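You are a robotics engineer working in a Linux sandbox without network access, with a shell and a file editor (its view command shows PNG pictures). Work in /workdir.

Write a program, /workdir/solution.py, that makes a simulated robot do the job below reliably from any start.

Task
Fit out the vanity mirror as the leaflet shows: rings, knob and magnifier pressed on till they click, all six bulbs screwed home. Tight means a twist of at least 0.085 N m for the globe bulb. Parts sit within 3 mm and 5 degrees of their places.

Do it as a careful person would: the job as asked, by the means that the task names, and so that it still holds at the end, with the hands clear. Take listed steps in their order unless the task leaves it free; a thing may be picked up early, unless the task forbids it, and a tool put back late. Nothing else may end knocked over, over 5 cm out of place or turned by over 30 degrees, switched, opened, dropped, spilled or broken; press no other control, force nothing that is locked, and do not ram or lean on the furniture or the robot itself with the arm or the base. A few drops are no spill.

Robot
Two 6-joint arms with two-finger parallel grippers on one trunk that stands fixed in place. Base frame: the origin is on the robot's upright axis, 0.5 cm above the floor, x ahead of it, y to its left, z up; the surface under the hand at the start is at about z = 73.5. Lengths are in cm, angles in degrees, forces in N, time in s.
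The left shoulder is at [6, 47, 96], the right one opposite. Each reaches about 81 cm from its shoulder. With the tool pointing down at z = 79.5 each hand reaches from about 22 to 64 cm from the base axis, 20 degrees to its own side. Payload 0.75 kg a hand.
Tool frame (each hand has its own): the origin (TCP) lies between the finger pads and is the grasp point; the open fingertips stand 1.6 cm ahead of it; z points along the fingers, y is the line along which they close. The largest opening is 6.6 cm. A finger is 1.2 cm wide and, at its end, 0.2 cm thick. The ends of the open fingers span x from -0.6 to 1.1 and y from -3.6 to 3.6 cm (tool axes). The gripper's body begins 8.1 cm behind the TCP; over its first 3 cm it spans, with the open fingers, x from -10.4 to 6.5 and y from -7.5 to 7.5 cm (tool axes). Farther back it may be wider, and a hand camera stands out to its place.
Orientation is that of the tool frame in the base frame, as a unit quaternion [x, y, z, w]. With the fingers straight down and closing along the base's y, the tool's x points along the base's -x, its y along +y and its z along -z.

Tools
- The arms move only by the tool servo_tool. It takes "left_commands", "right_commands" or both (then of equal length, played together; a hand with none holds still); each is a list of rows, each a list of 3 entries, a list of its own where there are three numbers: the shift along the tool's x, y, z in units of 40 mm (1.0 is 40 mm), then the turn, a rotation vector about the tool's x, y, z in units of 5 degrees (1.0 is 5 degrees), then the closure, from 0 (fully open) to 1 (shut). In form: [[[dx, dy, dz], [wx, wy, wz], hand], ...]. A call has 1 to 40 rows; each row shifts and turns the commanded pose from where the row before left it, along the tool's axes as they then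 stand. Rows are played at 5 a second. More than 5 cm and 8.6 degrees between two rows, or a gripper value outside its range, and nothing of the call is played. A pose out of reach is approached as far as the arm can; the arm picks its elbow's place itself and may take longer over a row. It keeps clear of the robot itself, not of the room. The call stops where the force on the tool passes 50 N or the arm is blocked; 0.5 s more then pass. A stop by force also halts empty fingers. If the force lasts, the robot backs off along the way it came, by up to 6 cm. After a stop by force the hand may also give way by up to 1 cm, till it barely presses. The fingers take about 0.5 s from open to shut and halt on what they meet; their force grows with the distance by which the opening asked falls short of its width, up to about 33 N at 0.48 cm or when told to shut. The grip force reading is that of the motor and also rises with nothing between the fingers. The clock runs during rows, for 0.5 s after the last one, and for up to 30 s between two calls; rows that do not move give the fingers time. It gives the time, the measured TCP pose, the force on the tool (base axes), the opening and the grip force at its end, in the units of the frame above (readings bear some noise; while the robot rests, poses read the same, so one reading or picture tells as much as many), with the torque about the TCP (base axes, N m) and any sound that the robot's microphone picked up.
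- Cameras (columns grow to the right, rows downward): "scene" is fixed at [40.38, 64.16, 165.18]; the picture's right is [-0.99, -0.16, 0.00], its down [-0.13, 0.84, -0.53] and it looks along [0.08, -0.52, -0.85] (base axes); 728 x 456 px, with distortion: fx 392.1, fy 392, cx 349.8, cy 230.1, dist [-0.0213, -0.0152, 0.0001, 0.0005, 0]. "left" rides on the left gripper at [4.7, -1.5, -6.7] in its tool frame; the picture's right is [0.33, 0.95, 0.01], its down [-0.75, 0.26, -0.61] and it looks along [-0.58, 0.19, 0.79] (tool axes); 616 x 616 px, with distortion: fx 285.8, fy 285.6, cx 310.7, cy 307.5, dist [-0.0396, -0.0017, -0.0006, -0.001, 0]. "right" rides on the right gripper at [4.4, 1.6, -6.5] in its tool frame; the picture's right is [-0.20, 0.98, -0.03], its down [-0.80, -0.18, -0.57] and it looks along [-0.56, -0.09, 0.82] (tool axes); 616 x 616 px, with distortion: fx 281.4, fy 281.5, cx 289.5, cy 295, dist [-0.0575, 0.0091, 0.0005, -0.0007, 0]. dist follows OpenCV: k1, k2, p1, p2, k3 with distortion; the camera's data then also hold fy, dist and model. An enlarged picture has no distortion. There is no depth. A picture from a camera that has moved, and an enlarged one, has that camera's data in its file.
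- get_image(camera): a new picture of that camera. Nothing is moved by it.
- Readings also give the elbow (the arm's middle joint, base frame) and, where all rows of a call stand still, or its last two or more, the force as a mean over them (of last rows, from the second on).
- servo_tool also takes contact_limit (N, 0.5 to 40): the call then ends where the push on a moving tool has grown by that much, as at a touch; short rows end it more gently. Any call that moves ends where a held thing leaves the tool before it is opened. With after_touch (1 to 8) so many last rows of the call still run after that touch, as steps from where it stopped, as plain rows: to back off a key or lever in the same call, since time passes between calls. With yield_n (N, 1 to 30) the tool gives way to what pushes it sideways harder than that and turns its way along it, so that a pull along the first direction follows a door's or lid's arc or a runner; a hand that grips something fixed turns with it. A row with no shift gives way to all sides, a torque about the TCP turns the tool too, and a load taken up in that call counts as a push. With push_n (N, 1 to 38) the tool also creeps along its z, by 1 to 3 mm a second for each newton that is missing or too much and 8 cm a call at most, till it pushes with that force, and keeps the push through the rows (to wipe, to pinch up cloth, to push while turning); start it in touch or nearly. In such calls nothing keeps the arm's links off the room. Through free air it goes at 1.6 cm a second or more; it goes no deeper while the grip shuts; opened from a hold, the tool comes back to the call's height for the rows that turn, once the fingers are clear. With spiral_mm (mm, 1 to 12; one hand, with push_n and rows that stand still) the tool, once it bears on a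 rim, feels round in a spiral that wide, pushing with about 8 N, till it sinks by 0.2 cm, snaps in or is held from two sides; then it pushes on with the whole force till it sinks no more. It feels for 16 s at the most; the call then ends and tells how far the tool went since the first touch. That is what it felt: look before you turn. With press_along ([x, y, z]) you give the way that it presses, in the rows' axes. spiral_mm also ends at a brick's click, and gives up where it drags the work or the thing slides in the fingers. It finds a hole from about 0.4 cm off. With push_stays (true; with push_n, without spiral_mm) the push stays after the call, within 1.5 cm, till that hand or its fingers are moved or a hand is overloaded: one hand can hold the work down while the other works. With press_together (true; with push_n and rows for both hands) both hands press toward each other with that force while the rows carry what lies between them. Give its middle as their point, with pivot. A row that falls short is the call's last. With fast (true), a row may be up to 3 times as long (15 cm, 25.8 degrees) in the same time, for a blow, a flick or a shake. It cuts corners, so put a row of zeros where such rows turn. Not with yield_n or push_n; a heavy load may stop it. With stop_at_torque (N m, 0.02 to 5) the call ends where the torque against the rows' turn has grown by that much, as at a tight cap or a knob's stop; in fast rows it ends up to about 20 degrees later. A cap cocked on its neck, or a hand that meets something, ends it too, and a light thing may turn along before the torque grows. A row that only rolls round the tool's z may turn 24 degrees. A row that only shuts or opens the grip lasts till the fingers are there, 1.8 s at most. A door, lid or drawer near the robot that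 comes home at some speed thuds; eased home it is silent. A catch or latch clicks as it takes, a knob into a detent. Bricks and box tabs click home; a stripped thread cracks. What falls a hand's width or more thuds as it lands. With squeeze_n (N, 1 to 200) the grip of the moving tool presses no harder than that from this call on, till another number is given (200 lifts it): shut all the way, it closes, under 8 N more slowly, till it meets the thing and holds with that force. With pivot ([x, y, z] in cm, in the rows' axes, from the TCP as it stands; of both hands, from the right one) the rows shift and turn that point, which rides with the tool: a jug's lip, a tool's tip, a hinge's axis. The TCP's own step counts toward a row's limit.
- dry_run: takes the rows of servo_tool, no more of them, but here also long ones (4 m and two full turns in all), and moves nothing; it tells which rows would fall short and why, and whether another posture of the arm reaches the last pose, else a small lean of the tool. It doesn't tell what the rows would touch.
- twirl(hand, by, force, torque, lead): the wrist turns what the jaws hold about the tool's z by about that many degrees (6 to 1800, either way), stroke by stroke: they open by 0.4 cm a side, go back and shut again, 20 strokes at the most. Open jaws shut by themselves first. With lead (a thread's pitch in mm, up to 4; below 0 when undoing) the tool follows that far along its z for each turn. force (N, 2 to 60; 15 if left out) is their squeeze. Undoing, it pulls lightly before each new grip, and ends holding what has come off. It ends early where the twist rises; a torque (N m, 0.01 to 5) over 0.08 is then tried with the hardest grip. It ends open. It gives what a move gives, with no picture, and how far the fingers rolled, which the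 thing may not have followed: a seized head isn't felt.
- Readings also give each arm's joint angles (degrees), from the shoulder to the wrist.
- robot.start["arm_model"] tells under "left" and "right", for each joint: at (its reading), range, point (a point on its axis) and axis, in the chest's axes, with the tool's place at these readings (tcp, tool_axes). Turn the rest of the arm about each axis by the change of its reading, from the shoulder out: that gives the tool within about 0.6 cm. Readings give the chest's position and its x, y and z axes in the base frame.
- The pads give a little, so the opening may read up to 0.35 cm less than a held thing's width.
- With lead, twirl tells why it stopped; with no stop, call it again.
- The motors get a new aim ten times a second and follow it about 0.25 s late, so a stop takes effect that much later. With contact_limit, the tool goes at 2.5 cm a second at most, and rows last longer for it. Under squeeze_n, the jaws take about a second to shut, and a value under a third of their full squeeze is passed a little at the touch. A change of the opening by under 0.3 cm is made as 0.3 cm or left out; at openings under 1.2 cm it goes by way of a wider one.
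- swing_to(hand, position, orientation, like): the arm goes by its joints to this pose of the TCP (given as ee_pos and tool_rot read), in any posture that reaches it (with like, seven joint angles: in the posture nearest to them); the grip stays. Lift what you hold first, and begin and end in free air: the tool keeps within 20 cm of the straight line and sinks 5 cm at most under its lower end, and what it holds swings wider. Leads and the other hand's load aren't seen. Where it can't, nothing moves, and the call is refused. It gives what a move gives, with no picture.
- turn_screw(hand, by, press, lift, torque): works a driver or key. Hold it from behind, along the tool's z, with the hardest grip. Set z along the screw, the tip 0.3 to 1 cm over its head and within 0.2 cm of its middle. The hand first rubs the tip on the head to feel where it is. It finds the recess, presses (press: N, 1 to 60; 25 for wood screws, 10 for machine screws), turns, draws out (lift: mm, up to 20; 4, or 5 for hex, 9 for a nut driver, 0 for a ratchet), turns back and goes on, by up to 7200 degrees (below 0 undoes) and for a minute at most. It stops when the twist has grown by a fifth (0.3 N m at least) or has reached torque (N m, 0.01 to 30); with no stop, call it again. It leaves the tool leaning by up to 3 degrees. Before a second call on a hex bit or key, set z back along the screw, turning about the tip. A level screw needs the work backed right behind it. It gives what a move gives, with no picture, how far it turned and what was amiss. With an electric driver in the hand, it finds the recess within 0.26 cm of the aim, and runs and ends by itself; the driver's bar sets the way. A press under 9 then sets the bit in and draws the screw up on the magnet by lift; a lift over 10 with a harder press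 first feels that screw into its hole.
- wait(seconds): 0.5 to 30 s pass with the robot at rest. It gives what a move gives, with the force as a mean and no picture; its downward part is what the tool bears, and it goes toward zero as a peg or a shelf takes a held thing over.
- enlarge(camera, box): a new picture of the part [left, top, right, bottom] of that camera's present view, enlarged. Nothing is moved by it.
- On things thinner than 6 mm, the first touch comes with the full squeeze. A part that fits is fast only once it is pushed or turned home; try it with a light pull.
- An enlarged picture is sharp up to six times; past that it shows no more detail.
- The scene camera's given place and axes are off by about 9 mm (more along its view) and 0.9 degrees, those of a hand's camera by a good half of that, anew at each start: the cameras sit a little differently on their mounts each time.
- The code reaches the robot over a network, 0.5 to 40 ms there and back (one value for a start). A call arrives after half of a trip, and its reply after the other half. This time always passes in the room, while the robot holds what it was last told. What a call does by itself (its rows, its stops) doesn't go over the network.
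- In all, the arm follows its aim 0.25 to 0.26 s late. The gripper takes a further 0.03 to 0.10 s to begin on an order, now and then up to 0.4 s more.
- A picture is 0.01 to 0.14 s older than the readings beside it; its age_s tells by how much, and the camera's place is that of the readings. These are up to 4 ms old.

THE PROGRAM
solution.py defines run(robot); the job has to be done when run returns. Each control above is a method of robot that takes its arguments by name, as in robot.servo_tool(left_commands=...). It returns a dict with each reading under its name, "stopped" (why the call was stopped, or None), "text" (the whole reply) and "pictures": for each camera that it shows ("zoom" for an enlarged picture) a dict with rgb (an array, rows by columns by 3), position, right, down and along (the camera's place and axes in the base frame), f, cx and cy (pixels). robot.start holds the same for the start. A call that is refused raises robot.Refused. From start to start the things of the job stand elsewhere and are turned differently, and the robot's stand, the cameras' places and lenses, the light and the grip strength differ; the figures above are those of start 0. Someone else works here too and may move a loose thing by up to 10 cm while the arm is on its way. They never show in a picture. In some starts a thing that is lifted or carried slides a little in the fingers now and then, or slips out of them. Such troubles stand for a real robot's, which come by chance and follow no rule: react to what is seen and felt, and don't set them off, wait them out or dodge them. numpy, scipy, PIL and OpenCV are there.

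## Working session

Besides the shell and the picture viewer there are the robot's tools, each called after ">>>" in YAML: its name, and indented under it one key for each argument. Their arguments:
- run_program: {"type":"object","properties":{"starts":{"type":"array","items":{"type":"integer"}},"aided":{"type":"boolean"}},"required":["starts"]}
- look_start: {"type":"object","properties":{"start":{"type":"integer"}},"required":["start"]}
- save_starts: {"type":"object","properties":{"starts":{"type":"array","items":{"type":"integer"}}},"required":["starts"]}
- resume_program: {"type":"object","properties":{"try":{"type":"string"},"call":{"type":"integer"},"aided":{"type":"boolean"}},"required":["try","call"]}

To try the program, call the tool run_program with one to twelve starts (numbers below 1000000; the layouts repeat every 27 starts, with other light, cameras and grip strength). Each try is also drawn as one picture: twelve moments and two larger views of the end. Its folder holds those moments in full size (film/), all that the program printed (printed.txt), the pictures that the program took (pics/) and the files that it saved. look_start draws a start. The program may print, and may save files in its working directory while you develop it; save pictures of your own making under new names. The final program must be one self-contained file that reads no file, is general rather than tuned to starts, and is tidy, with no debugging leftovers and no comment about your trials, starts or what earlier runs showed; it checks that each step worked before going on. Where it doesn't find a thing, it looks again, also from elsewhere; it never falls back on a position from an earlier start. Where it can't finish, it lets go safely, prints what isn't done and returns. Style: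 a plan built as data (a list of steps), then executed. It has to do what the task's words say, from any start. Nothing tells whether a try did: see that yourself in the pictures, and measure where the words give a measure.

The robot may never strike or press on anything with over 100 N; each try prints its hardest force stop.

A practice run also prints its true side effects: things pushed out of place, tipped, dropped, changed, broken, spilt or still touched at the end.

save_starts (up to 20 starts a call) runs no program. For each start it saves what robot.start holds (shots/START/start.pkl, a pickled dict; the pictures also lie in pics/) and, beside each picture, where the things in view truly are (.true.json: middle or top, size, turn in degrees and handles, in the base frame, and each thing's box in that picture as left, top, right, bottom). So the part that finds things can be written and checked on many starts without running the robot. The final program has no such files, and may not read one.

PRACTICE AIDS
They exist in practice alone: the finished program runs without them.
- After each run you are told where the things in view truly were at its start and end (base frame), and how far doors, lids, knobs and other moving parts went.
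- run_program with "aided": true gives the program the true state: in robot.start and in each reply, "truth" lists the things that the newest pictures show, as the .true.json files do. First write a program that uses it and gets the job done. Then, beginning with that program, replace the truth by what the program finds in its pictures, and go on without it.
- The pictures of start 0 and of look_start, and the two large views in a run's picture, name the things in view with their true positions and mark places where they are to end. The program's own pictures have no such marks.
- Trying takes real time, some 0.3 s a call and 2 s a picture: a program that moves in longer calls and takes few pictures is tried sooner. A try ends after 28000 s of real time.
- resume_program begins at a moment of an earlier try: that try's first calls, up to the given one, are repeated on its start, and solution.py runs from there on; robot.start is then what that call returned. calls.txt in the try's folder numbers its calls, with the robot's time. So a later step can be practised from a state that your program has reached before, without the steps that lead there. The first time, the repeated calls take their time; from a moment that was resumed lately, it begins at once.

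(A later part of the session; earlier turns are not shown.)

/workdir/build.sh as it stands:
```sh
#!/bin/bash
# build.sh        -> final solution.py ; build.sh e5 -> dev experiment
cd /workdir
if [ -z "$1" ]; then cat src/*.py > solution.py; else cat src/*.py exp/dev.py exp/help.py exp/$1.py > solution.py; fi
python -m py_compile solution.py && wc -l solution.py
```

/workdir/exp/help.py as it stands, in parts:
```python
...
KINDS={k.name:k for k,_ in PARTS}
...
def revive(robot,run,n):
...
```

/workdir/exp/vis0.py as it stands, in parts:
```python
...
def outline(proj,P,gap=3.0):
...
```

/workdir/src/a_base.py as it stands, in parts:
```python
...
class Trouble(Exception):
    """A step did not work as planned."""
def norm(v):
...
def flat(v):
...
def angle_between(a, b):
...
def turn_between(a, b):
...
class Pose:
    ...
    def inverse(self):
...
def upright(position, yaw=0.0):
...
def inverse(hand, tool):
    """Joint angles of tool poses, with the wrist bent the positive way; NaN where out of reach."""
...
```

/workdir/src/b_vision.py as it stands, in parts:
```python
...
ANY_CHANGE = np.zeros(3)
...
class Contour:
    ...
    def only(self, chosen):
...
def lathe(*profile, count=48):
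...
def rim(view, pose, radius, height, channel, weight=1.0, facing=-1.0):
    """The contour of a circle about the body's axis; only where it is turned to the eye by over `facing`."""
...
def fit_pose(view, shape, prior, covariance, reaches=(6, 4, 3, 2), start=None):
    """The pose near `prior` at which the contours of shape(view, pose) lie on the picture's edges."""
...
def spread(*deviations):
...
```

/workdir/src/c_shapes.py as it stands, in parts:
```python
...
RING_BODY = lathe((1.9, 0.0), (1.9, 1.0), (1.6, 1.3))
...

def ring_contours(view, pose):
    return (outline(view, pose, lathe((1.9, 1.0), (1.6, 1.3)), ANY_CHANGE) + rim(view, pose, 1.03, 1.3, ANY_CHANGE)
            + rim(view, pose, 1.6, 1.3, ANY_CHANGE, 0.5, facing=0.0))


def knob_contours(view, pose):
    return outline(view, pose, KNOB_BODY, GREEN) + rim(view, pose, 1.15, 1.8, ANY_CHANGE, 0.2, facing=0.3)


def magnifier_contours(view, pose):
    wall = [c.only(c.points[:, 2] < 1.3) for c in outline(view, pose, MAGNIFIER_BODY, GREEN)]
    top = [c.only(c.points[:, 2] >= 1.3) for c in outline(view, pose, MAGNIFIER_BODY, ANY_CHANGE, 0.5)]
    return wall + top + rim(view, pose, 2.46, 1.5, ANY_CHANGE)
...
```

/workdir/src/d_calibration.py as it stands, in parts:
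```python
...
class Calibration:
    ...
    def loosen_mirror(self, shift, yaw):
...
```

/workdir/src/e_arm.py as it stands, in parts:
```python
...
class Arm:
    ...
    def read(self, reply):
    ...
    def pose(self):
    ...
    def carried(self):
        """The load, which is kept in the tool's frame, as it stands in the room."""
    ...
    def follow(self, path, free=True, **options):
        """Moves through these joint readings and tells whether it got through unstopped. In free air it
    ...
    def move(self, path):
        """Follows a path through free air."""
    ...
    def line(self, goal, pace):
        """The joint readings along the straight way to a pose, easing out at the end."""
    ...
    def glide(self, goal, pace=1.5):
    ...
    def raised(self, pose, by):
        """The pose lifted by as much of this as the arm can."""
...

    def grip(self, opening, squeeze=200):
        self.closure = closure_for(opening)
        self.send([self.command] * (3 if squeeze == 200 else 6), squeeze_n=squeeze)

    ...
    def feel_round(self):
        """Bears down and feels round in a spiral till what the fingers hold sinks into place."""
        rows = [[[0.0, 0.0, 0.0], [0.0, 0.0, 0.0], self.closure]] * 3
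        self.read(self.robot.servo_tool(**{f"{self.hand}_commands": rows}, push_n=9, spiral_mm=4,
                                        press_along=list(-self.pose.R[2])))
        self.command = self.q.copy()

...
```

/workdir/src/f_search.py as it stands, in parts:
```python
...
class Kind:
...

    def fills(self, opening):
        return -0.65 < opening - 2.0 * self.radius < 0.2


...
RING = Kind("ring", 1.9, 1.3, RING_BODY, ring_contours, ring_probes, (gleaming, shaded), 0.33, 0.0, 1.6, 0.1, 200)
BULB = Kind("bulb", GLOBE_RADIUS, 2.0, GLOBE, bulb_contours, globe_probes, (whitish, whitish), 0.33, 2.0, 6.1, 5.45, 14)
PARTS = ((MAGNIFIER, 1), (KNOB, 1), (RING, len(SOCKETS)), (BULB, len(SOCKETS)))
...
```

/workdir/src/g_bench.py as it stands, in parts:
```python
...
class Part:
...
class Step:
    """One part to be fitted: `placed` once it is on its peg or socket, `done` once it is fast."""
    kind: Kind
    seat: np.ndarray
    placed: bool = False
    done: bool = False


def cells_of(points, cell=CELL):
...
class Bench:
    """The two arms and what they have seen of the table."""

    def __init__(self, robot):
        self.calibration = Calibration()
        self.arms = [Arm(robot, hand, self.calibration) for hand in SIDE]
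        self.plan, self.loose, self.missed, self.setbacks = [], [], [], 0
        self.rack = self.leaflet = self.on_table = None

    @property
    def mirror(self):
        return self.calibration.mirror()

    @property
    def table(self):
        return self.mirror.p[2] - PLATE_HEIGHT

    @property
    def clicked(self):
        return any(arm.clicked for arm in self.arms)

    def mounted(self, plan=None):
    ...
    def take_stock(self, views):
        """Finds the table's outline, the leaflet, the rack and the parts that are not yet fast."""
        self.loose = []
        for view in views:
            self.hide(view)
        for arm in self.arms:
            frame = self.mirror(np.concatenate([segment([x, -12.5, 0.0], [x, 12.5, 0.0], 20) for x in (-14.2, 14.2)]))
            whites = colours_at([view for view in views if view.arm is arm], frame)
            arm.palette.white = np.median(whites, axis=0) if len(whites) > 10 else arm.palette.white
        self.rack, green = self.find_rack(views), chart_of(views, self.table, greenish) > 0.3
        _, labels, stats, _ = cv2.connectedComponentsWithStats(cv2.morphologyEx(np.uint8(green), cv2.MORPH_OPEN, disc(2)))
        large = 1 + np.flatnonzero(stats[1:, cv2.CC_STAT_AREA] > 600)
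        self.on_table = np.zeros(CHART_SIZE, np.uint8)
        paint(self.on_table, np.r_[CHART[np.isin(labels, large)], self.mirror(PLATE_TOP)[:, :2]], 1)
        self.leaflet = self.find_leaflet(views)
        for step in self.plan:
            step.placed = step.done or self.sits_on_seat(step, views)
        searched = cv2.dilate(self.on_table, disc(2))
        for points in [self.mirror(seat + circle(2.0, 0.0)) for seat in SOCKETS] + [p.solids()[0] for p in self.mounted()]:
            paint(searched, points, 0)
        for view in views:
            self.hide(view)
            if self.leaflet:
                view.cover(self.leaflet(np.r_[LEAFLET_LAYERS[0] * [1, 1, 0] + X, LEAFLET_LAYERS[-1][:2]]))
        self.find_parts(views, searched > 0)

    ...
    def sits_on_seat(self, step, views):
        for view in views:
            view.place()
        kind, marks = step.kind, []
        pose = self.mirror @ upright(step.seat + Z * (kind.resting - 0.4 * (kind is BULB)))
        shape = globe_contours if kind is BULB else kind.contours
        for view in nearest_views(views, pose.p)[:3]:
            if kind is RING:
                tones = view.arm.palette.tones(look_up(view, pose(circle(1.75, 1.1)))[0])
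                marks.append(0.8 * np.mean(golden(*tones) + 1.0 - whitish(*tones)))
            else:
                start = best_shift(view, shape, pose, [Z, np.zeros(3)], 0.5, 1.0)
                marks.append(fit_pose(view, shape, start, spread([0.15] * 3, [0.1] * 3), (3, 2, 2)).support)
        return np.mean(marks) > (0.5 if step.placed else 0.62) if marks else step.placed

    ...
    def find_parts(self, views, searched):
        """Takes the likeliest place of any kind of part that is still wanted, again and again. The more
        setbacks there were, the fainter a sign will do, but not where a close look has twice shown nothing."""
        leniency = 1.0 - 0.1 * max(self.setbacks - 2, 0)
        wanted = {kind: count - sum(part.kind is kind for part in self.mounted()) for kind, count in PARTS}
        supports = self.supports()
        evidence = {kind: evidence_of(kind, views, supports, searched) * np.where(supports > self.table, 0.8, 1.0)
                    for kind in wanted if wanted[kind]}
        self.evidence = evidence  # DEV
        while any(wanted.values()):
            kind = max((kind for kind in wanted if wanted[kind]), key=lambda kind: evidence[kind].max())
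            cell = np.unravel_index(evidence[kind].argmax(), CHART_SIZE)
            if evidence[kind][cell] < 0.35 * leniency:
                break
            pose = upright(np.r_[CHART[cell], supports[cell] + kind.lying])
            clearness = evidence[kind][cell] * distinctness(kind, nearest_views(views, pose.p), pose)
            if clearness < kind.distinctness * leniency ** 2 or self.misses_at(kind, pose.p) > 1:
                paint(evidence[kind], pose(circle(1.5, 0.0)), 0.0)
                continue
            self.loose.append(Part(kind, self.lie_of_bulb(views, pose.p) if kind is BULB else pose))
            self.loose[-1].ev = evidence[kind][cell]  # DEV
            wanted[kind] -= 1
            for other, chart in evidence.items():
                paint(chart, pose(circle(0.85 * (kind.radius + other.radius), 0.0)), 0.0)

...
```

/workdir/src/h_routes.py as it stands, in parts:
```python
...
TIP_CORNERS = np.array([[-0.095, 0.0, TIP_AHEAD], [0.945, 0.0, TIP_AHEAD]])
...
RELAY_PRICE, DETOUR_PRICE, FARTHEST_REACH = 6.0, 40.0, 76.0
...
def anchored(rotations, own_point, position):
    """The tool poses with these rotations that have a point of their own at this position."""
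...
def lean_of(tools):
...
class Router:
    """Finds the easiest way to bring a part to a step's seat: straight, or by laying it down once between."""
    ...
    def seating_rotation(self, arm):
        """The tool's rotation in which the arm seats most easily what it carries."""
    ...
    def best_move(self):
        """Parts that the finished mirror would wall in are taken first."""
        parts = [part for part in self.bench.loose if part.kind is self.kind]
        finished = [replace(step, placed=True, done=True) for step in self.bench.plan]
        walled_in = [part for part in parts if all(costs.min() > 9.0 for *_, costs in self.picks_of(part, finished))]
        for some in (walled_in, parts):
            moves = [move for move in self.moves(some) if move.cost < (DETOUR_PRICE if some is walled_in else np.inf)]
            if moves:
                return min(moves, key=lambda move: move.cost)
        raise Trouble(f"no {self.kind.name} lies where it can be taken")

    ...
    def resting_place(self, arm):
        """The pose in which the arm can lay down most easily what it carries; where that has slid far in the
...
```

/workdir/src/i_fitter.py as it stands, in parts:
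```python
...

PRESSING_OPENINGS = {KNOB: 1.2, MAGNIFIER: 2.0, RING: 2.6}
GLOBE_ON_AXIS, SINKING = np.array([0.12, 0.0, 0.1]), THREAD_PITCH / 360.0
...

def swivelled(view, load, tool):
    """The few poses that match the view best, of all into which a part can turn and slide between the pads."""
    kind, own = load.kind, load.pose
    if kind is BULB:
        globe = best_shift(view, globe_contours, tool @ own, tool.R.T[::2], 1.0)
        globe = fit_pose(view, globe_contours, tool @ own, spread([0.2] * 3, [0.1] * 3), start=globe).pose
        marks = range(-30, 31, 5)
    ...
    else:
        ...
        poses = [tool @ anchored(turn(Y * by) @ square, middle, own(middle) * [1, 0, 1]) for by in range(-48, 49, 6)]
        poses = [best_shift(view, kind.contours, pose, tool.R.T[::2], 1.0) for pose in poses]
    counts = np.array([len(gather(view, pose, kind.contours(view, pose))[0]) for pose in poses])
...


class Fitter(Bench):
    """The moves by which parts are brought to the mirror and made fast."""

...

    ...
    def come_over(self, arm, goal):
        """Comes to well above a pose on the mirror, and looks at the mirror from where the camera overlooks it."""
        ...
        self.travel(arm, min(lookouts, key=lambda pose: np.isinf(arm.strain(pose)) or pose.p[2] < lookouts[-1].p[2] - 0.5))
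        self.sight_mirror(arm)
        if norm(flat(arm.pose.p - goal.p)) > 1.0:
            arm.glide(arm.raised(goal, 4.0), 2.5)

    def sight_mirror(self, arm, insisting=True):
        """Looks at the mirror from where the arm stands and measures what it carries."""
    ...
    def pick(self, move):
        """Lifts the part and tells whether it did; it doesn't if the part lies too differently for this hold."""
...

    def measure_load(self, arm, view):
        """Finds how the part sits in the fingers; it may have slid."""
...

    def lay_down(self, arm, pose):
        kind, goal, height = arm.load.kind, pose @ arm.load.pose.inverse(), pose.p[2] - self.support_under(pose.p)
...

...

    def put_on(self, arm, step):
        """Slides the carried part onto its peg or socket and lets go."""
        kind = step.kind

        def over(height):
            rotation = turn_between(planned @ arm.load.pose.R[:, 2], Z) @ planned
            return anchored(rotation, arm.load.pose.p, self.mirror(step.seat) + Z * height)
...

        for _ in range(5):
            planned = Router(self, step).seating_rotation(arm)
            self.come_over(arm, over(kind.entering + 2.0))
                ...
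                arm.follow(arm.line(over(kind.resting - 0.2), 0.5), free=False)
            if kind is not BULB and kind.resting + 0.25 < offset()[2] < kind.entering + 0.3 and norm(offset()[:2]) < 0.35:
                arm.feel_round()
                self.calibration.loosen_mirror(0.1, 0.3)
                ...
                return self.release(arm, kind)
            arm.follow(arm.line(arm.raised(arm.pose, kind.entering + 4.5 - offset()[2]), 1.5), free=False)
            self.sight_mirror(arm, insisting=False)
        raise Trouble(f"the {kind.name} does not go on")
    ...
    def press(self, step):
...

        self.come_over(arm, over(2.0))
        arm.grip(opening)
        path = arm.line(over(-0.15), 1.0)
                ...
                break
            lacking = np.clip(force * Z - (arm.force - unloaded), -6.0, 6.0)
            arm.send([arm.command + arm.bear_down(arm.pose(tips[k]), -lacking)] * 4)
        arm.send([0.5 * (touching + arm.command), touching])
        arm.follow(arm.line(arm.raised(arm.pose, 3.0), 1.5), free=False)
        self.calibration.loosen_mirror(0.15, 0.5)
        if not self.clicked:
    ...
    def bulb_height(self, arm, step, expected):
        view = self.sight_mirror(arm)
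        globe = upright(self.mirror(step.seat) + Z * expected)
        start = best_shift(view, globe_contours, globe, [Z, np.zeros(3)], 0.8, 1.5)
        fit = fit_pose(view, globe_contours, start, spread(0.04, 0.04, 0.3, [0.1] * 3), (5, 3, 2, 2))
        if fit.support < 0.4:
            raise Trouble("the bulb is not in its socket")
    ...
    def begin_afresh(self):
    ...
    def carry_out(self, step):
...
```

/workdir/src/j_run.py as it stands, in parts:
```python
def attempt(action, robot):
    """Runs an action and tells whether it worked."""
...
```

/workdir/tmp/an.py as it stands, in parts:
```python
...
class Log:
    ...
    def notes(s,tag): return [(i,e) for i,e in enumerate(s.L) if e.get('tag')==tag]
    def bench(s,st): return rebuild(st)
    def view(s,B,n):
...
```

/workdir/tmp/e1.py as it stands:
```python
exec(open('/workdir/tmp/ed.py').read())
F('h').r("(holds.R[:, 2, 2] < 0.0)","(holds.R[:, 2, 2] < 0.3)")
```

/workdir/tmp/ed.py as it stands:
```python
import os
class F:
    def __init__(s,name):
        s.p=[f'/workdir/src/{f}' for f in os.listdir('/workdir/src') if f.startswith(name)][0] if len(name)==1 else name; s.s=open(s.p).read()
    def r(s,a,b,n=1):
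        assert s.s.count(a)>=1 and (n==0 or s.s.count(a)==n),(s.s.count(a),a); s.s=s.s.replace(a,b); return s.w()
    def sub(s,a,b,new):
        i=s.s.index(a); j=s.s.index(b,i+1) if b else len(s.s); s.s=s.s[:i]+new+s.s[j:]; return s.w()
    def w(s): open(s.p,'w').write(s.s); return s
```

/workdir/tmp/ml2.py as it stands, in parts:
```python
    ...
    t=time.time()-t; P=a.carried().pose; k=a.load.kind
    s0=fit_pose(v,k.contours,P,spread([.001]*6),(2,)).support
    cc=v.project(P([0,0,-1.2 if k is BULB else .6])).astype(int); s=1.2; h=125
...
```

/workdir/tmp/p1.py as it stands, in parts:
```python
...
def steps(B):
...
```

View /workdir/tmp/m0.png

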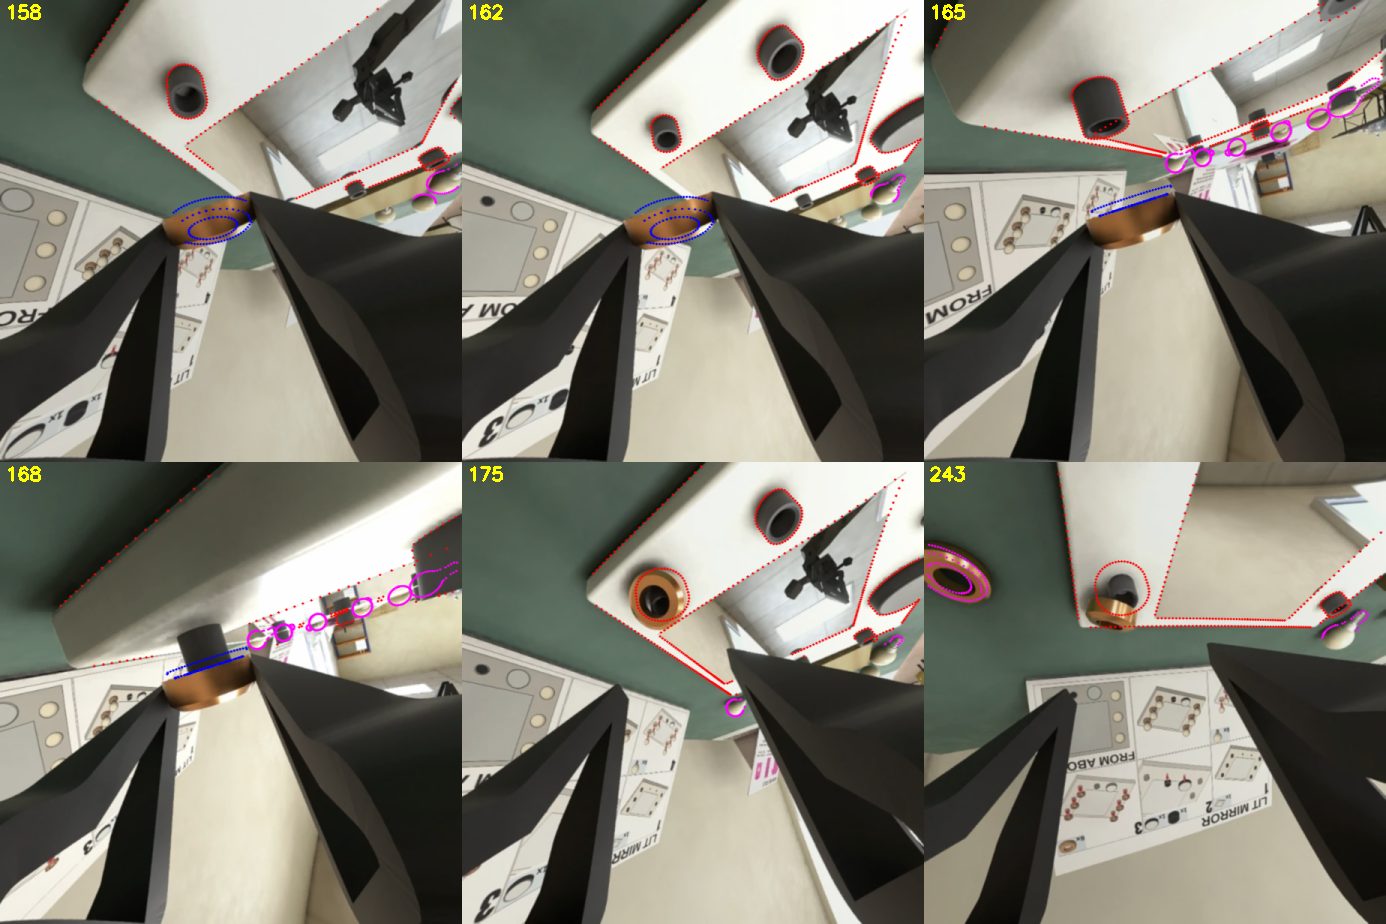

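```bash
cd /workdir && python tmp/cl.py 032_start240 337 364 | cut -c1-90; python tmp/an.py 032_start240 330 364 | grep -v mirror | cut -c1-90; python tmp/cl.py 032_start232 301 316 | cut -c1-110; python - <<'E'
NOSHOW=1
exec(open('/workdir/tmp/an.py').read())
G=Log('032_start240'); last=None
for i,e in G.notes('<follow_mirror'):
    c=e['state']['cal'][44:]
    if last is not None and (abs(c[3]-last[3])>.8 or norm(c[:2]-last[:2])>.4): print(e['n'],c-last)
    last=c
E
```

```text
337 swing r 0 roll 0 at [-10.94  -8.23  10.66] F [ -5. -10.  -1.] Tz 0.02 w 3.60 g 33  
338 servo r 4 roll 0 at [-10.83  -8.41  10.16] F [-5. -8.  1.] Tz -0.01 w 3.60 g 32  
339 pic ([45.9, -4.2, 76.8], -96.0)
340 servo r 4 roll -1 at [-11.73  -7.97   9.65] F [ -6. -11.  -1.] Tz -0.04 w 3.60 g 33  
341 servo r 6 roll 0 at [-11.91  -8.08   5.59] F [0. 1. 1.] Tz -0.03 w 3.60 g 34  
342 pic ([45.9, -4.2, 76.8], -96.0)
343 servo r 6 roll 0 at [-11.75  -7.98   3.03] F [1. 1. 2.] Tz 0.04 w 3.60 g 33  
344 servo r 6 roll 0 at [-11.74  -7.93   1.97] F [-3. -8.  4.] Tz 0.04 w 3.60 g 33  
345 pic ([45.9, -4.2, 76.8], -96.0)
346 servo r 3 roll 0 at [-11.74  -7.91   1.95] F [-0. -0.  0.] Tz 0.00 w 5.02 g 0  
347 servo r 7 roll -0 at [-10.71  -8.69   6.16] F [ 6.  9. -2.] Tz 0.04 w 5.02 g 0  
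348 servo r 3 roll -0 at [-11.25  -8.37   9.81] F [ 4.  7. -2.] Tz -0.02 w 5.02 g 0  
349 swing r 0 roll 0 at [-11.27  -8.36  10.13] F [ 7. 12. -1.] Tz 0.01 w 5.02 g 0  
350 servo r 4 roll 1 at [-11.13  -8.42   9.62] F [ 7. 10. -0.] Tz -0.03 w 5.02 g 0  
351 pic ([45.9, -4.2, 76.8], -96.0)
352 servo r 3 roll 0 at [-11.12  -8.44   9.62] F [ 5.  7. -1.] Tz 0.04 w 2.60 g 0  
353 servo r 12 roll -0 at [-12.09  -8.28   3.41] F [ -7. -12.   7.] Tz -0.05 w 2.60 g 0  
354 servo r 4 roll -0 at [-12.13  -8.26   3.41] F [-2. -3. 13.] Tz -0.02 w 2.60 g 0  
355 servo r 4 roll 0 at [-12.26  -8.13   3.41] F [-6. -7. 14.] Tz -0.08 w 2.57 g 0  
356 servo r 4 roll -0 at [-12.37  -8.08   3.39] F [-5. -8. 18.] Tz 0.01 w 2.60 g 0  
357 servo r 4 roll -0 at [-12.4   -8.07   3.4 ] F [-3. -5. 22.] Tz -0.02 w 2.60 g 0  
358 servo r 4 roll 0 at [-12.56  -7.98   3.4 ] F [-2. -1. 28.] Tz -0.02 w 2.60 g 0  
359 servo r 4 roll 0 at [-12.66  -7.91   3.4 ] F [-4. -4. 28.] Tz -0.08 w 2.57 g 0  
360 servo r 4 roll -0 at [-12.78  -7.82   3.4 ] F [ -9. -12.  28.] Tz 0.01 w 2.57 g 0  
361 servo r 4 roll -0 at [-12.8   -7.82   3.39] F [-3. -4. 36.] Tz -0.01 w 2.60 g 0  
362 servo r 4 roll 0 at [-12.83  -7.79   3.4 ] F [-7. -9. 41.] Tz -0.07 w 2.60 g 0  
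363 servo r 2 roll -0 at [-12.53  -7.97   3.43] F [3. 4. 8.] Tz 0.12 w 2.60 g 0  
364 servo r 6 roll 0 at [-12.32  -8.06   5.62] F [ 5.  6. -2.] Tz -0.00 w 2.60 g 0  
334  load 0.99 104 [-0.02  0.01 -0.03  0.01 -0.11 -0.  ] w3.60
334   put_on
339  load 0.96 100 [-0.   -0.    0.01  0.14  0.01 -0.05] w3.60
342  load 0.89 93 [-0.   -0.   -0.   -0.   -0.05 -0.02] w3.60
345  load 0.77 82 [ 0.    0.01 -0.   -0.23  0.11  0.05] w3.60
347   press
364 !press the ring did not click
364   recover
301 servo r 7 roll -0 at [-11.58  -7.89   5.75] F [1. 2. 2.] Tz 0.03 w 3.63 g 33  
302 pic []
303 servo r 6 roll 0 at [-11.88  -7.86   3.76] F [ -4. -10.   2.] Tz 0.00 w 3.63 g 33  
304 servo r 3 roll 0 at [-11.56  -8.05   2.8 ] F [-2. -3.  9.] Tz 0.02 w 3.54 g 33  stopped in row 3 (right ha
305 servo r 8 roll 1 at [-10.97  -8.75   3.62] F [-0.  3. -7.] Tz 0.03 w 3.53 g 33  stopped in row 7 (right ha
306 pic []
307 servo r 4 roll 1 at [-11.45  -8.24   3.79] F [  4.  10. -16.] Tz 0.05 w 3.53 g 33  
308 servo r 4 roll 4 at [-10.36  -9.61   2.75] F [ -8. -15.   1.] Tz 0.05 w 3.51 g 33  stopped in row 3 (right
309 servo r 7 roll 2 at [-10.84  -9.24  10.6 ] F [ 1.  0. -3.] Tz 0.00 w 3.51 g 33  
310 servo r 40 roll -187 at [21.48  7.17  9.66] F [ 9.  2. -2.] Tz -0.02 w 3.51 g 33  
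311 servo r 1 roll 0 at [21.51  7.12  9.67] F [ 9.  3. -2.] Tz -0.02 w 3.51 g 33  
312 swing r 0 roll 0 at [21.99  6.68  9.28] F [ 9.  3. -2.] Tz 0.05 w 3.51 g 34  
313 servo r 6 roll 0 at [22.19  6.39  3.65] F [ 0. -0.  2.] Tz 0.04 w 3.51 g 33  
314 pic []
315 servo r 8 roll -1 at [22.05  6.68 -0.42] F [1. 0. 2.] Tz 0.01 w 3.51 g 33  
316 servo r 3 roll 0 at [22.13  6.61 -0.51] F [2. 1. 2.] Tz -0.00 w 5.03 g 0  
44 [-0.45  0.34  0.06  0.72]
413 [ 0.26  0.39  0.   -0.7 ]
523 [-0.07  0.02 -0.   -1.38]
592 [ 0.28  0.06  0.   -1.93]
673 [ 0.35  0.09  0.   -1.89]
880 [ 0.06 -0.41  0.   -1.95]
972 [ 0.01 -0.21 -0.   -1.7 ]
```

```bash
cd /workdir && cat > exp/e19.py <<'E'
def main(robot):
    f=revive(robot,'032_start243',154); rng=np.random.default_rng(1)
    for a in f.arms: a.clicked=False
    arm=f.arms[1]; arm.read(robot.wait(seconds=.5)); steps=[s for s in f.plan if s.kind is RING]; kind=RING
    hold=arm.load.pose.inverse()
    for k in range(45):
        step=steps[(k//3)%6]; push=(3,5,7)[k%3]; err=upright(np.zeros(3),rng.uniform(0,360))([.12,0,0])
        def over(h,e=0): return anchored(turn_between(planned@arm.load.pose.R[:,2],Z)@planned,arm.load.pose.p,f.mirror(step.seat)+Z*h+e)
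        def offset(): return arm.carried().pose.p-f.mirror(step.seat)
        try:
            if not arm.load:
                while not f.pick(Router(f,steps[0]).best_move()): pass
            planned=Router(f,step).seating_rotation(arm)
            f.come_over(arm,over(3.6)); arm.glide(over(3.6)); f.sight_mirror(arm)
            arm.follow(arm.line(over(1.1,err),1.0),free=False); o0=offset(); t0=robot.t; ax=arm.load.pose.R[:,2]; F=0
            if o0[2]>1.32:
                arm.read(robot.servo_tool(right_commands=[[[0,0,0],[0,0,0],1.0]]*3,push_n=push,spiral_mm=3,press_along=list(-arm.pose.R[2]))); arm.command=arm.q.copy(); F=arm.force[2]
                t=robot.t-t0; o1=offset(); f.calibration.loosen_mirror(.1,.3); f.sight_mirror(arm,False)
                print(push,f'L{lean_of(arm.pose):.0f} e{norm(o0[:2])*10:.1f} z{o0[2]:.2f} -> e{norm(o1[:2])*10:.1f} z{o1[2]:.2f} t{t:.0f} F{F:.0f} sw{angle_between(ax,arm.load.pose.R[:,2]):.0f}',(arm.stopped or '')[31:45])
            if f.clicked: print('click'); break
            arm.follow(arm.line(arm.raised(arm.pose,6.1-offset()[2]),1.5),free=False); f.sight_mirror(arm,False)
            if angle_between(ax,arm.load.pose.R[:,2])>8: f.lay_down(arm,Router(f,step).resting_place(arm))
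        except Trouble as e:
            print(e); attempt(f.recover,robot)
E
python - <<'E'
exec(open('tmp/ed.py').read())
F('c').r('''def ring_contours(view, pose):
    return (outline(view, pose, lathe((1.9, 1.0), (1.6, 1.3)), ANY_CHANGE) + rim(view, pose, 1.03, 1.3, ANY_CHANGE)
            + rim(view, pose, 1.6, 1.3, ANY_CHANGE, 0.5, facing=0.0))
''','''def ring_contours(view, pose):
    """The edges of a ring's top; its wall mirrors the table."""
    return (outline(view, pose, lathe((1.9, 1.0), (1.6, 1.3)), ANY_CHANGE) + rim(view, pose, 1.03, 1.3, ANY_CHANGE)
            + rim(view, pose, 1.6, 1.3, ANY_CHANGE, 0.5, facing=0.0))


def raised_ring_contours(view, pose):
    whole = outline(view, pose, RING_BODY, ANY_CHANGE)
    if pose.inverse()(view.pose.p)[2] < 2.0:
        return whole + rim(view, pose, 1.9, 1.0, ANY_CHANGE, facing=0.3) + rim(view, pose, 1.9, 0.0, ANY_CHANGE, facing=0.3)
    return ring_contours(view, pose) + [c.only(c.points[:, 2] < 0.9) for c in whole]
''')
F('f').r('''    def fills(self, opening):''','''    @property
    def raised_contours(self):
        return raised_ring_contours if self is RING else self.contours

    def fills(self, opening):''')
i=F('i'); s=i.s
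a=s.index('def swivelled'); b=s.index('class Fitter'); s=s[:a]+s[a:b].replace('kind.contours','kind.raised_contours')+s[b:]
a=s.index('    def measure_load'); b=s.index('    def lay_down'); s=s[:a]+s[a:b].replace('kind.contours','kind.raised_contours')+s[b:]
i.s=s; i.w()
F('tmp/ml2.py').r('k.contours','k.raised_contours',0)
E
python tmp/ml.py runs/032* runs/028_start244 runs/028_start226 | tail -18| cut -c1-200; python tmp/ml2.py r .72 | tr -d "'"; ./build.sh e19
```

```text
227 
232 
233 416b0.68
234 
235 
236 
240 
241 
242 
243 118m0.67 158r0.69
244 89k0.61
246 
244 154r0.41 157r0.54 164r0.37 167r0.39 174r0.33 177r0.44 184r0.45 187r0.38 371r0.69 375r0.70
226 201r0.38 204r0.36 336r0.41 338r0.48 345r0.50 347r0.53 355r0.48 357r0.56 364r0.56 366r0.54 373r0.51
knob 68 [0.68 0.75 0.9  0.97 0.99]
magnifier 56 [0.7  0.8  0.84 0.88 0.91]
ring 482 [0.39 0.72 0.88 0.95 0.98]
bulb 407 [0.72 0.75 0.81 0.86 0.92]
[243:158 0.95 31, 244:154 0.93 21, 244:157 0.87 21, 244:164 0.92 14, 244:167 0.89 14, 244:174 0.94 13, 244:177 0.88 13, 244:184 0.94 13, 244:187 0.95 13, 244:371 0.93 0, 244:375 0.99 6, 226:201 0.91 26, 226:204 0.81 26, 226:336 0.98 23, 226:338 1.00 23, 226:345 0.98 19, 226:347 0.99 15, 226:355 0.96 12, 226:357 0.96 12, 226:364 0.99 12, 226:366 0.96 13, 226:373 0.99 13]
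2110 solution.py
```

>>> resume_program:
  try: "032_start243"
  call: 154
  aided: true

```text
start 243: the program ran to its end; ended at 2918 s after 1794 calls; force stops 0; side effects: none; picture: runs/033_start243/film.png
truly, at the start (base frame, cm): 
truly, at the end (base frame, cm): 
3 L30 e0.7 z1.46 -> e0.4 z0.13 t3 F4 sw0 it sank and be
7 L33 e1.7 z1.52 -> e8.1 z1.22 t12 F9 sw42 it sank and be
the ring is no longer where it was
5 L31 e1.2 z1.54 -> e0.4 z0.05 t4 F6 sw2 it sank and be
7 L38 e1.6 z1.45 -> e3.2 z0.09 t18 F9 sw1 
the ring sits badly in the fingers
the ring sits badly in the fingers
the ring sits badly in the fingers
3 L31 e1.4 z1.42 -> e1.7 z1.07 t14 F6 sw14 it sank and be
5 L31 e0.5 z1.46 -> e2.0 z0.08 t3 F6 sw1 it sank and be
7 L32 e0.8 z1.48 -> e0.8 z0.09 t5 F8 sw1 it sank and be
the ring sits badly in the fingers
the ring is no longer where it was
the ring sits badly in the fingers
the ring sits badly in the fingers
the ring sits badly in the fingers
the ring sits badly in the fingers
3 L20 e3.6 z1.60 -> e4.2 z1.24 t5 F5 sw20 it sank and be
5 L31 e1.3 z1.46 -> e0.8 z0.68 t4 F6 sw8 it sank and be
3 L31 e3.9 z1.59 -> e0.4 z0.02 t8 F5 sw2 it sank and be
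the ring sits badly in the fingers
the ring sits badly in the fingers
the ring sits badly in the fingers
3 L20 e3.0 z1.45 -> e2.6 z0.99 t9 F7 sw25 it sank and be
5 L31 e0.8 z1.41 -> e2.8 z0.07 t5 F6 sw1 it sank and be
7 L34 e2.6 z1.42 -> e3.6 z0.07 t13 F9 sw4 it sank and be
the ring sits badly in the fingers
the ring sits badly in the fingers
the ring sits badly in the fingers
the ring sits badly in the fingers
the ring sits badly in the fingers
the ring sits badly in the fingers
5 L30 e0.9 z1.51 -> e0.3 z0.17 t4 F6 sw5 it sank and be
7 L34 e0.8 z1.49 -> e0.4 z0.09 t3 F6 sw0 it sank and be
3 L35 e0.9 z1.47 -> e0.0 z0.12 t5 F5 sw0 it sank and be
5 L36 e0.6 z1.48 -> e0.2 z0.10 t5 F6 sw0 it sank and be
the ring sits badly in the fingers
the ring sits badly in the fingers
Setback: the right arm cannot reach that far
the ring sits badly in the fingers
calls 1948 pics 585 t 2918 cpu 236
```

```bash
cd /workdir && cat > tmp/c9.py <<'E'
NOSHOW=1
exec(open('/workdir/tmp/an.py').read())
import collections; S=collections.defaultdict(list)
for d in sys.argv[1:]:
  G=Log(d)
  for i,e in G.notes('>press'):
    x=next(x for x in G.L[i:] if x.get('tag') in('<sight_mirror','!press'))
    if x['tag'][0]=='!': continue
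    end=next(y for y in G.L[i:] if y.get('tag') in('<press','!press'))
    B=G.bench(x['state']); v=G.view(B,x['n']); k=KINDS[e['args'][1][1]]; P=B.mirror@upright(e['args'][1][2]+Z*k.resting)
    f=fit_pose(v,k.raised_contours,P,spread([.1]*3,[1]*3),(4,3,2,2))
    n=next(n for n in range(x['n'],end['n']) if G.calls[n]['call']=='servo_tool' and 'squeeze_n' in G.calls[n]['kw'])+1; a=v.arm; a.read(G.calls[n]['r']); tip=a.pose(TIP_CORNERS[1]-.52*X*(lean_of(a.pose)<5))-P.p-Z*k.height
    S[k.name].append((round(f.support,2),d[-3:],x['n'],end['tag'][0],end['n']-n-2,round(tip@a.pose.R[:,1],2),round(tip@np.cross(Z,a.pose.R[:,1]),2),round(tip[2],2)))
for k in S:
    A=np.array([r[4:] for r in S[k]]); print(k,len(S[k]),np.percentile([r[0] for r in S[k]],[10,50]),A.mean(0),A.std(0),np.bincount(A[:,0].astype(int)))
    for r in sorted(S[k])[:12 if k=='ring' else 2]+[r for r in S[k] if r[0]>.6 and (r[4]>6 or abs(r[5])>.25)]: print('  ',*r)
E
python tmp/c9.py runs/032* runs/028*
```

```text
knob 23 [0.82 0.87] [ 4.91 -0.02 -0.07 -0.  ] [2.28 0.07 0.08 0.06] [0 3 2 1 2 5 3 5 1 1]
   0.79 241 83 < 8 -0.02 -0.12 -0.01
   0.81 227 76 < 5 -0.1 0.07 -0.01
   0.9 233 85 < 7 0.07 0.03 0.04
   0.84 240 84 < 7 0.11 -0.06 0.09
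   0.79 241 83 < 8 -0.02 -0.12 -0.01
   0.87 243 84 < 9 -0.1 -0.13 0.07
   0.83 221 76 < 7 -0.05 -0.13 0.08
   0.85 225 130 < 7 -0.1 -0.14 0.04
   0.88 226 75 < 7 -0.13 -0.11 0.12
magnifier 16 [0.77 0.81] [ 3.56  0.05 -0.03  0.13] [1.73 0.06 0.11 0.22] [0 3 1 4 3 3 1 1]
   0.76 223 110 < 5 0.09 0.02 0.01
   0.76 241 121 < 5 0.02 -0.01 0.03
   0.8 226 164 < 7 0.01 0.05 0.02
ring 132 [0.72 0.83] [ 4.59  0.01 -0.02  0.07] [2.22 0.11 0.11 0.21] [ 0 21  7  9 19 26 30 10  2  8]
   0.24 243 243 ! 9 0.25 -0.39 1.45
   0.3 243 582 ! 9 -0.0 -0.03 -0.21
   0.32 243 446 ! 9 -0.13 0.04 -0.13
   0.32 243 514 ! 9 0.1 0.03 -0.16
   0.34 243 175 ! 9 -0.1 0.12 -0.16
   0.34 243 378 ! 9 -0.08 0.1 -0.26
   0.36 243 310 ! 9 0.08 0.07 -0.18
   0.65 246 213 < 1 0.07 -0.01 0.04
   0.66 227 207 < 1 0.01 -0.13 0.0
   0.67 240 158 < 3 -0.16 -0.04 0.01
   0.69 226 444 < 7 0.08 0.11 0.12
   0.71 221 277 < 5 0.1 -0.09 0.01
   0.94 233 222 < 7 -0.05 -0.02 0.0
   0.86 234 186 < 7 0.03 -0.06 0.04
   0.93 235 185 < 7 -0.1 0.19 0.06
   0.86 235 280 < 6 -0.27 -0.02 0.11
   0.84 235 323 < 7 0.12 0.02 0.09
   0.74 235 368 < 7 -0.16 -0.11 0.09
   0.88 240 351 ! 9 0.47 0.01 0.19
   0.82 241 267 < 6 0.49 -0.29 1.42
   0.88 244 225 < 7 -0.07 -0.05 0.1
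   0.82 221 349 < 7 0.04 -0.01 0.02
   0.81 225 199 < 8 -0.12 0.06 0.06
   0.69 226 444 < 7 0.08 0.11 0.12
   0.79 228 253 < 8 0.1 -0.01 0.02
   0.88 229 228 < 7 -0.01 -0.06 0.02
   0.84 244 847 < 7 0.13 -0.07 0.03
```

```bash
cd /workdir && python - <<'E'
exec(open('tmp/ed.py').read())
g=F('g')
g.r('''    """One part to be fitted: `placed` once it is on its peg or socket, `done` once it is fast."""''','''    """One part to be fitted: `placed` once it is on its peg or socket, `askew` if it has to come off again,
    `done` once it is fast."""''')
g.r('''    done: bool = False
''','''    done: bool = False
    askew: bool = False
''')
g.r('''self.sits_on_seat(step, views)
''','''self.sits_on_seat(step, views)
            if step.placed and step.askew:
                step.placed = False
                self.loose.append(Part(step.kind, self.mirror @ upright(step.seat + 0.5 * Z)))
                self.missed.append(self.loose[-1])
''').r("for part in self.mounted()) for kind, count in PARTS}","for part in self.loose + self.mounted()) for kind, count in PARTS}")
h=F('h')
h.r('''        """Parts that the finished mirror would wall in are taken first."""''','''        """Parts that lie at the seat, or that the finished mirror would wall in, are taken first."""''')
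h.r('''        for some in (walled_in, parts):
            moves = [move for move in self.moves(some) if move.cost < (DETOUR_PRICE if some is walled_in else np.inf)]''','''        at_seat = [part for part in parts if norm(flat(part.pose.p - self.seats.p[0])) < 2.0 * self.kind.radius + 1.0]
        for some in (at_seat, walled_in, parts):
            moves = [move for move in self.moves(some) if move.cost < (np.inf if some is parts else DETOUR_PRICE)]''')
i=F('i')
i.r("RING: 2.6}","RING: 2.8}").r("tool.R.T[::2], 1.0) for pose in poses]","tool.R.T[::2], 1.2) for pose in poses]")
i.r('''        self.sight_mirror(arm)
        if norm(flat(arm.pose.p - goal.p)) > 1.0:
            arm.glide(arm.raised(goal, 4.0), 2.5)
''','''        view = self.sight_mirror(arm)
        if norm(flat(arm.pose.p - goal.p)) > 1.0:
            arm.glide(arm.raised(goal, 4.0), 2.5)
        return view
''')
i.sub('''    def put_on(self, arm, step):''','''        def over(height):''','''    def put_on(self, arm, step):
        """Slides the carried part onto its peg or socket and lets go. Where it lands on the rim it is felt into
        place, unless it is so far off that it would tip in the fingers; then it is set down anew."""
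        kind, step.askew = step.kind, False

''')
i.r('''        for _ in range(5):
            planned =''','''        for near_enough in np.linspace(0.09, 0.22, 9):
            planned =''')
i.r('''            if kind is not BULB and kind.resting + 0.25 < offset()[2] < kind.entering + 0.3 and norm(offset()[:2]) < 0.35:
''','''            begun = offset()[2] < kind.entering + (0.3 if norm(offset()[:2]) < near_enough else -0.28)
            if kind is not BULB and begun and offset()[2] > kind.resting + 0.25:
''')
i.sub('''        self.come_over(arm, over(2.0))
        arm.grip(opening)''','''            lacking = np.clip''','''        view = self.come_over(arm, over(2.0))
        seated = self.mirror @ upright(step.seat + Z * step.kind.resting)
        step.askew = fit_pose(view, step.kind.raised_contours, seated, spread([0.1] * 3, [1.0] * 3), (4, 3, 2, 2)).support < 0.48
        if step.askew:
            raise Trouble(f"the {step.kind.name} sits askew")
        arm.grip(opening)
        for near_enough in (0.3, 0.3, 0.4, np.inf):
            path = arm.line(over(-0.15), 1.0)
            arm.follow(path + path[-1:] * 2, free=False)
            if norm(flat(arm.pose(tips[k]) - seated.p)) < near_enough:
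                break
            self.back_off(arm, 4.0)
        touching, unloaded = arm.command, arm.force
        for force in range(6, 48, 4):
            if self.clicked or arm.stopped or arm.force[2] > 42.0:
                break
''')
i.r('''        arm.follow(arm.line(arm.raised(arm.pose, 3.0), 1.5), free=False)
''','''        arm.back_off(3.0)
''').r('''            arm.follow(arm.line(arm.raised(arm.pose, kind.entering + 4.5 - offset()[2]), 1.5), free=False)
''','''            arm.back_off(kind.entering + 4.5 - offset()[2])
''').r("self.back_off(arm, 4.0)","arm.back_off(4.0)")
F('e').r('''    def grip(self, opening''','''    def back_off(self, by):
        """Rises from a touch."""
        self.follow(self.line(self.raised(self.pose, by), 1.5), free=False)

    def grip(self, opening''').r("push_n=9, spiral_mm=4","push_n=8, spiral_mm=3")
E
cat > exp/e17.py <<'E'
def main(robot):
    f=revive(robot,'032_start243',189)
    for a in f.arms: a.read(robot.start); a.clicked=False
    attempt(f.recover, robot)
    for step in [s for s in f.plan if not s.done][:3]:
        f.begin_afresh()
        for _ in range(5):
            if attempt(lambda: f.carry_out(step), robot): print('done',robot.n); break
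            attempt(f.recover, robot)
    attempt(f.let_go,robot)
E
./build.sh e17
```

```text
2118 solution.py
```

>>> resume_program:
  try: "032_start243"
  call: 189
  aided: true

```text
start 243: the program ran to its end; ended at 765 s after 333 calls; force stops 0; side effects: none; picture: runs/034_start243/film.png
truly, at the start (base frame, cm): 
truly, at the end (base frame, cm): 
Setback: the ring sits askew
Setback: the fingers missed the ring
done 389
done 442
done 515
calls 522 pics 95 t 765 cpu 39
```

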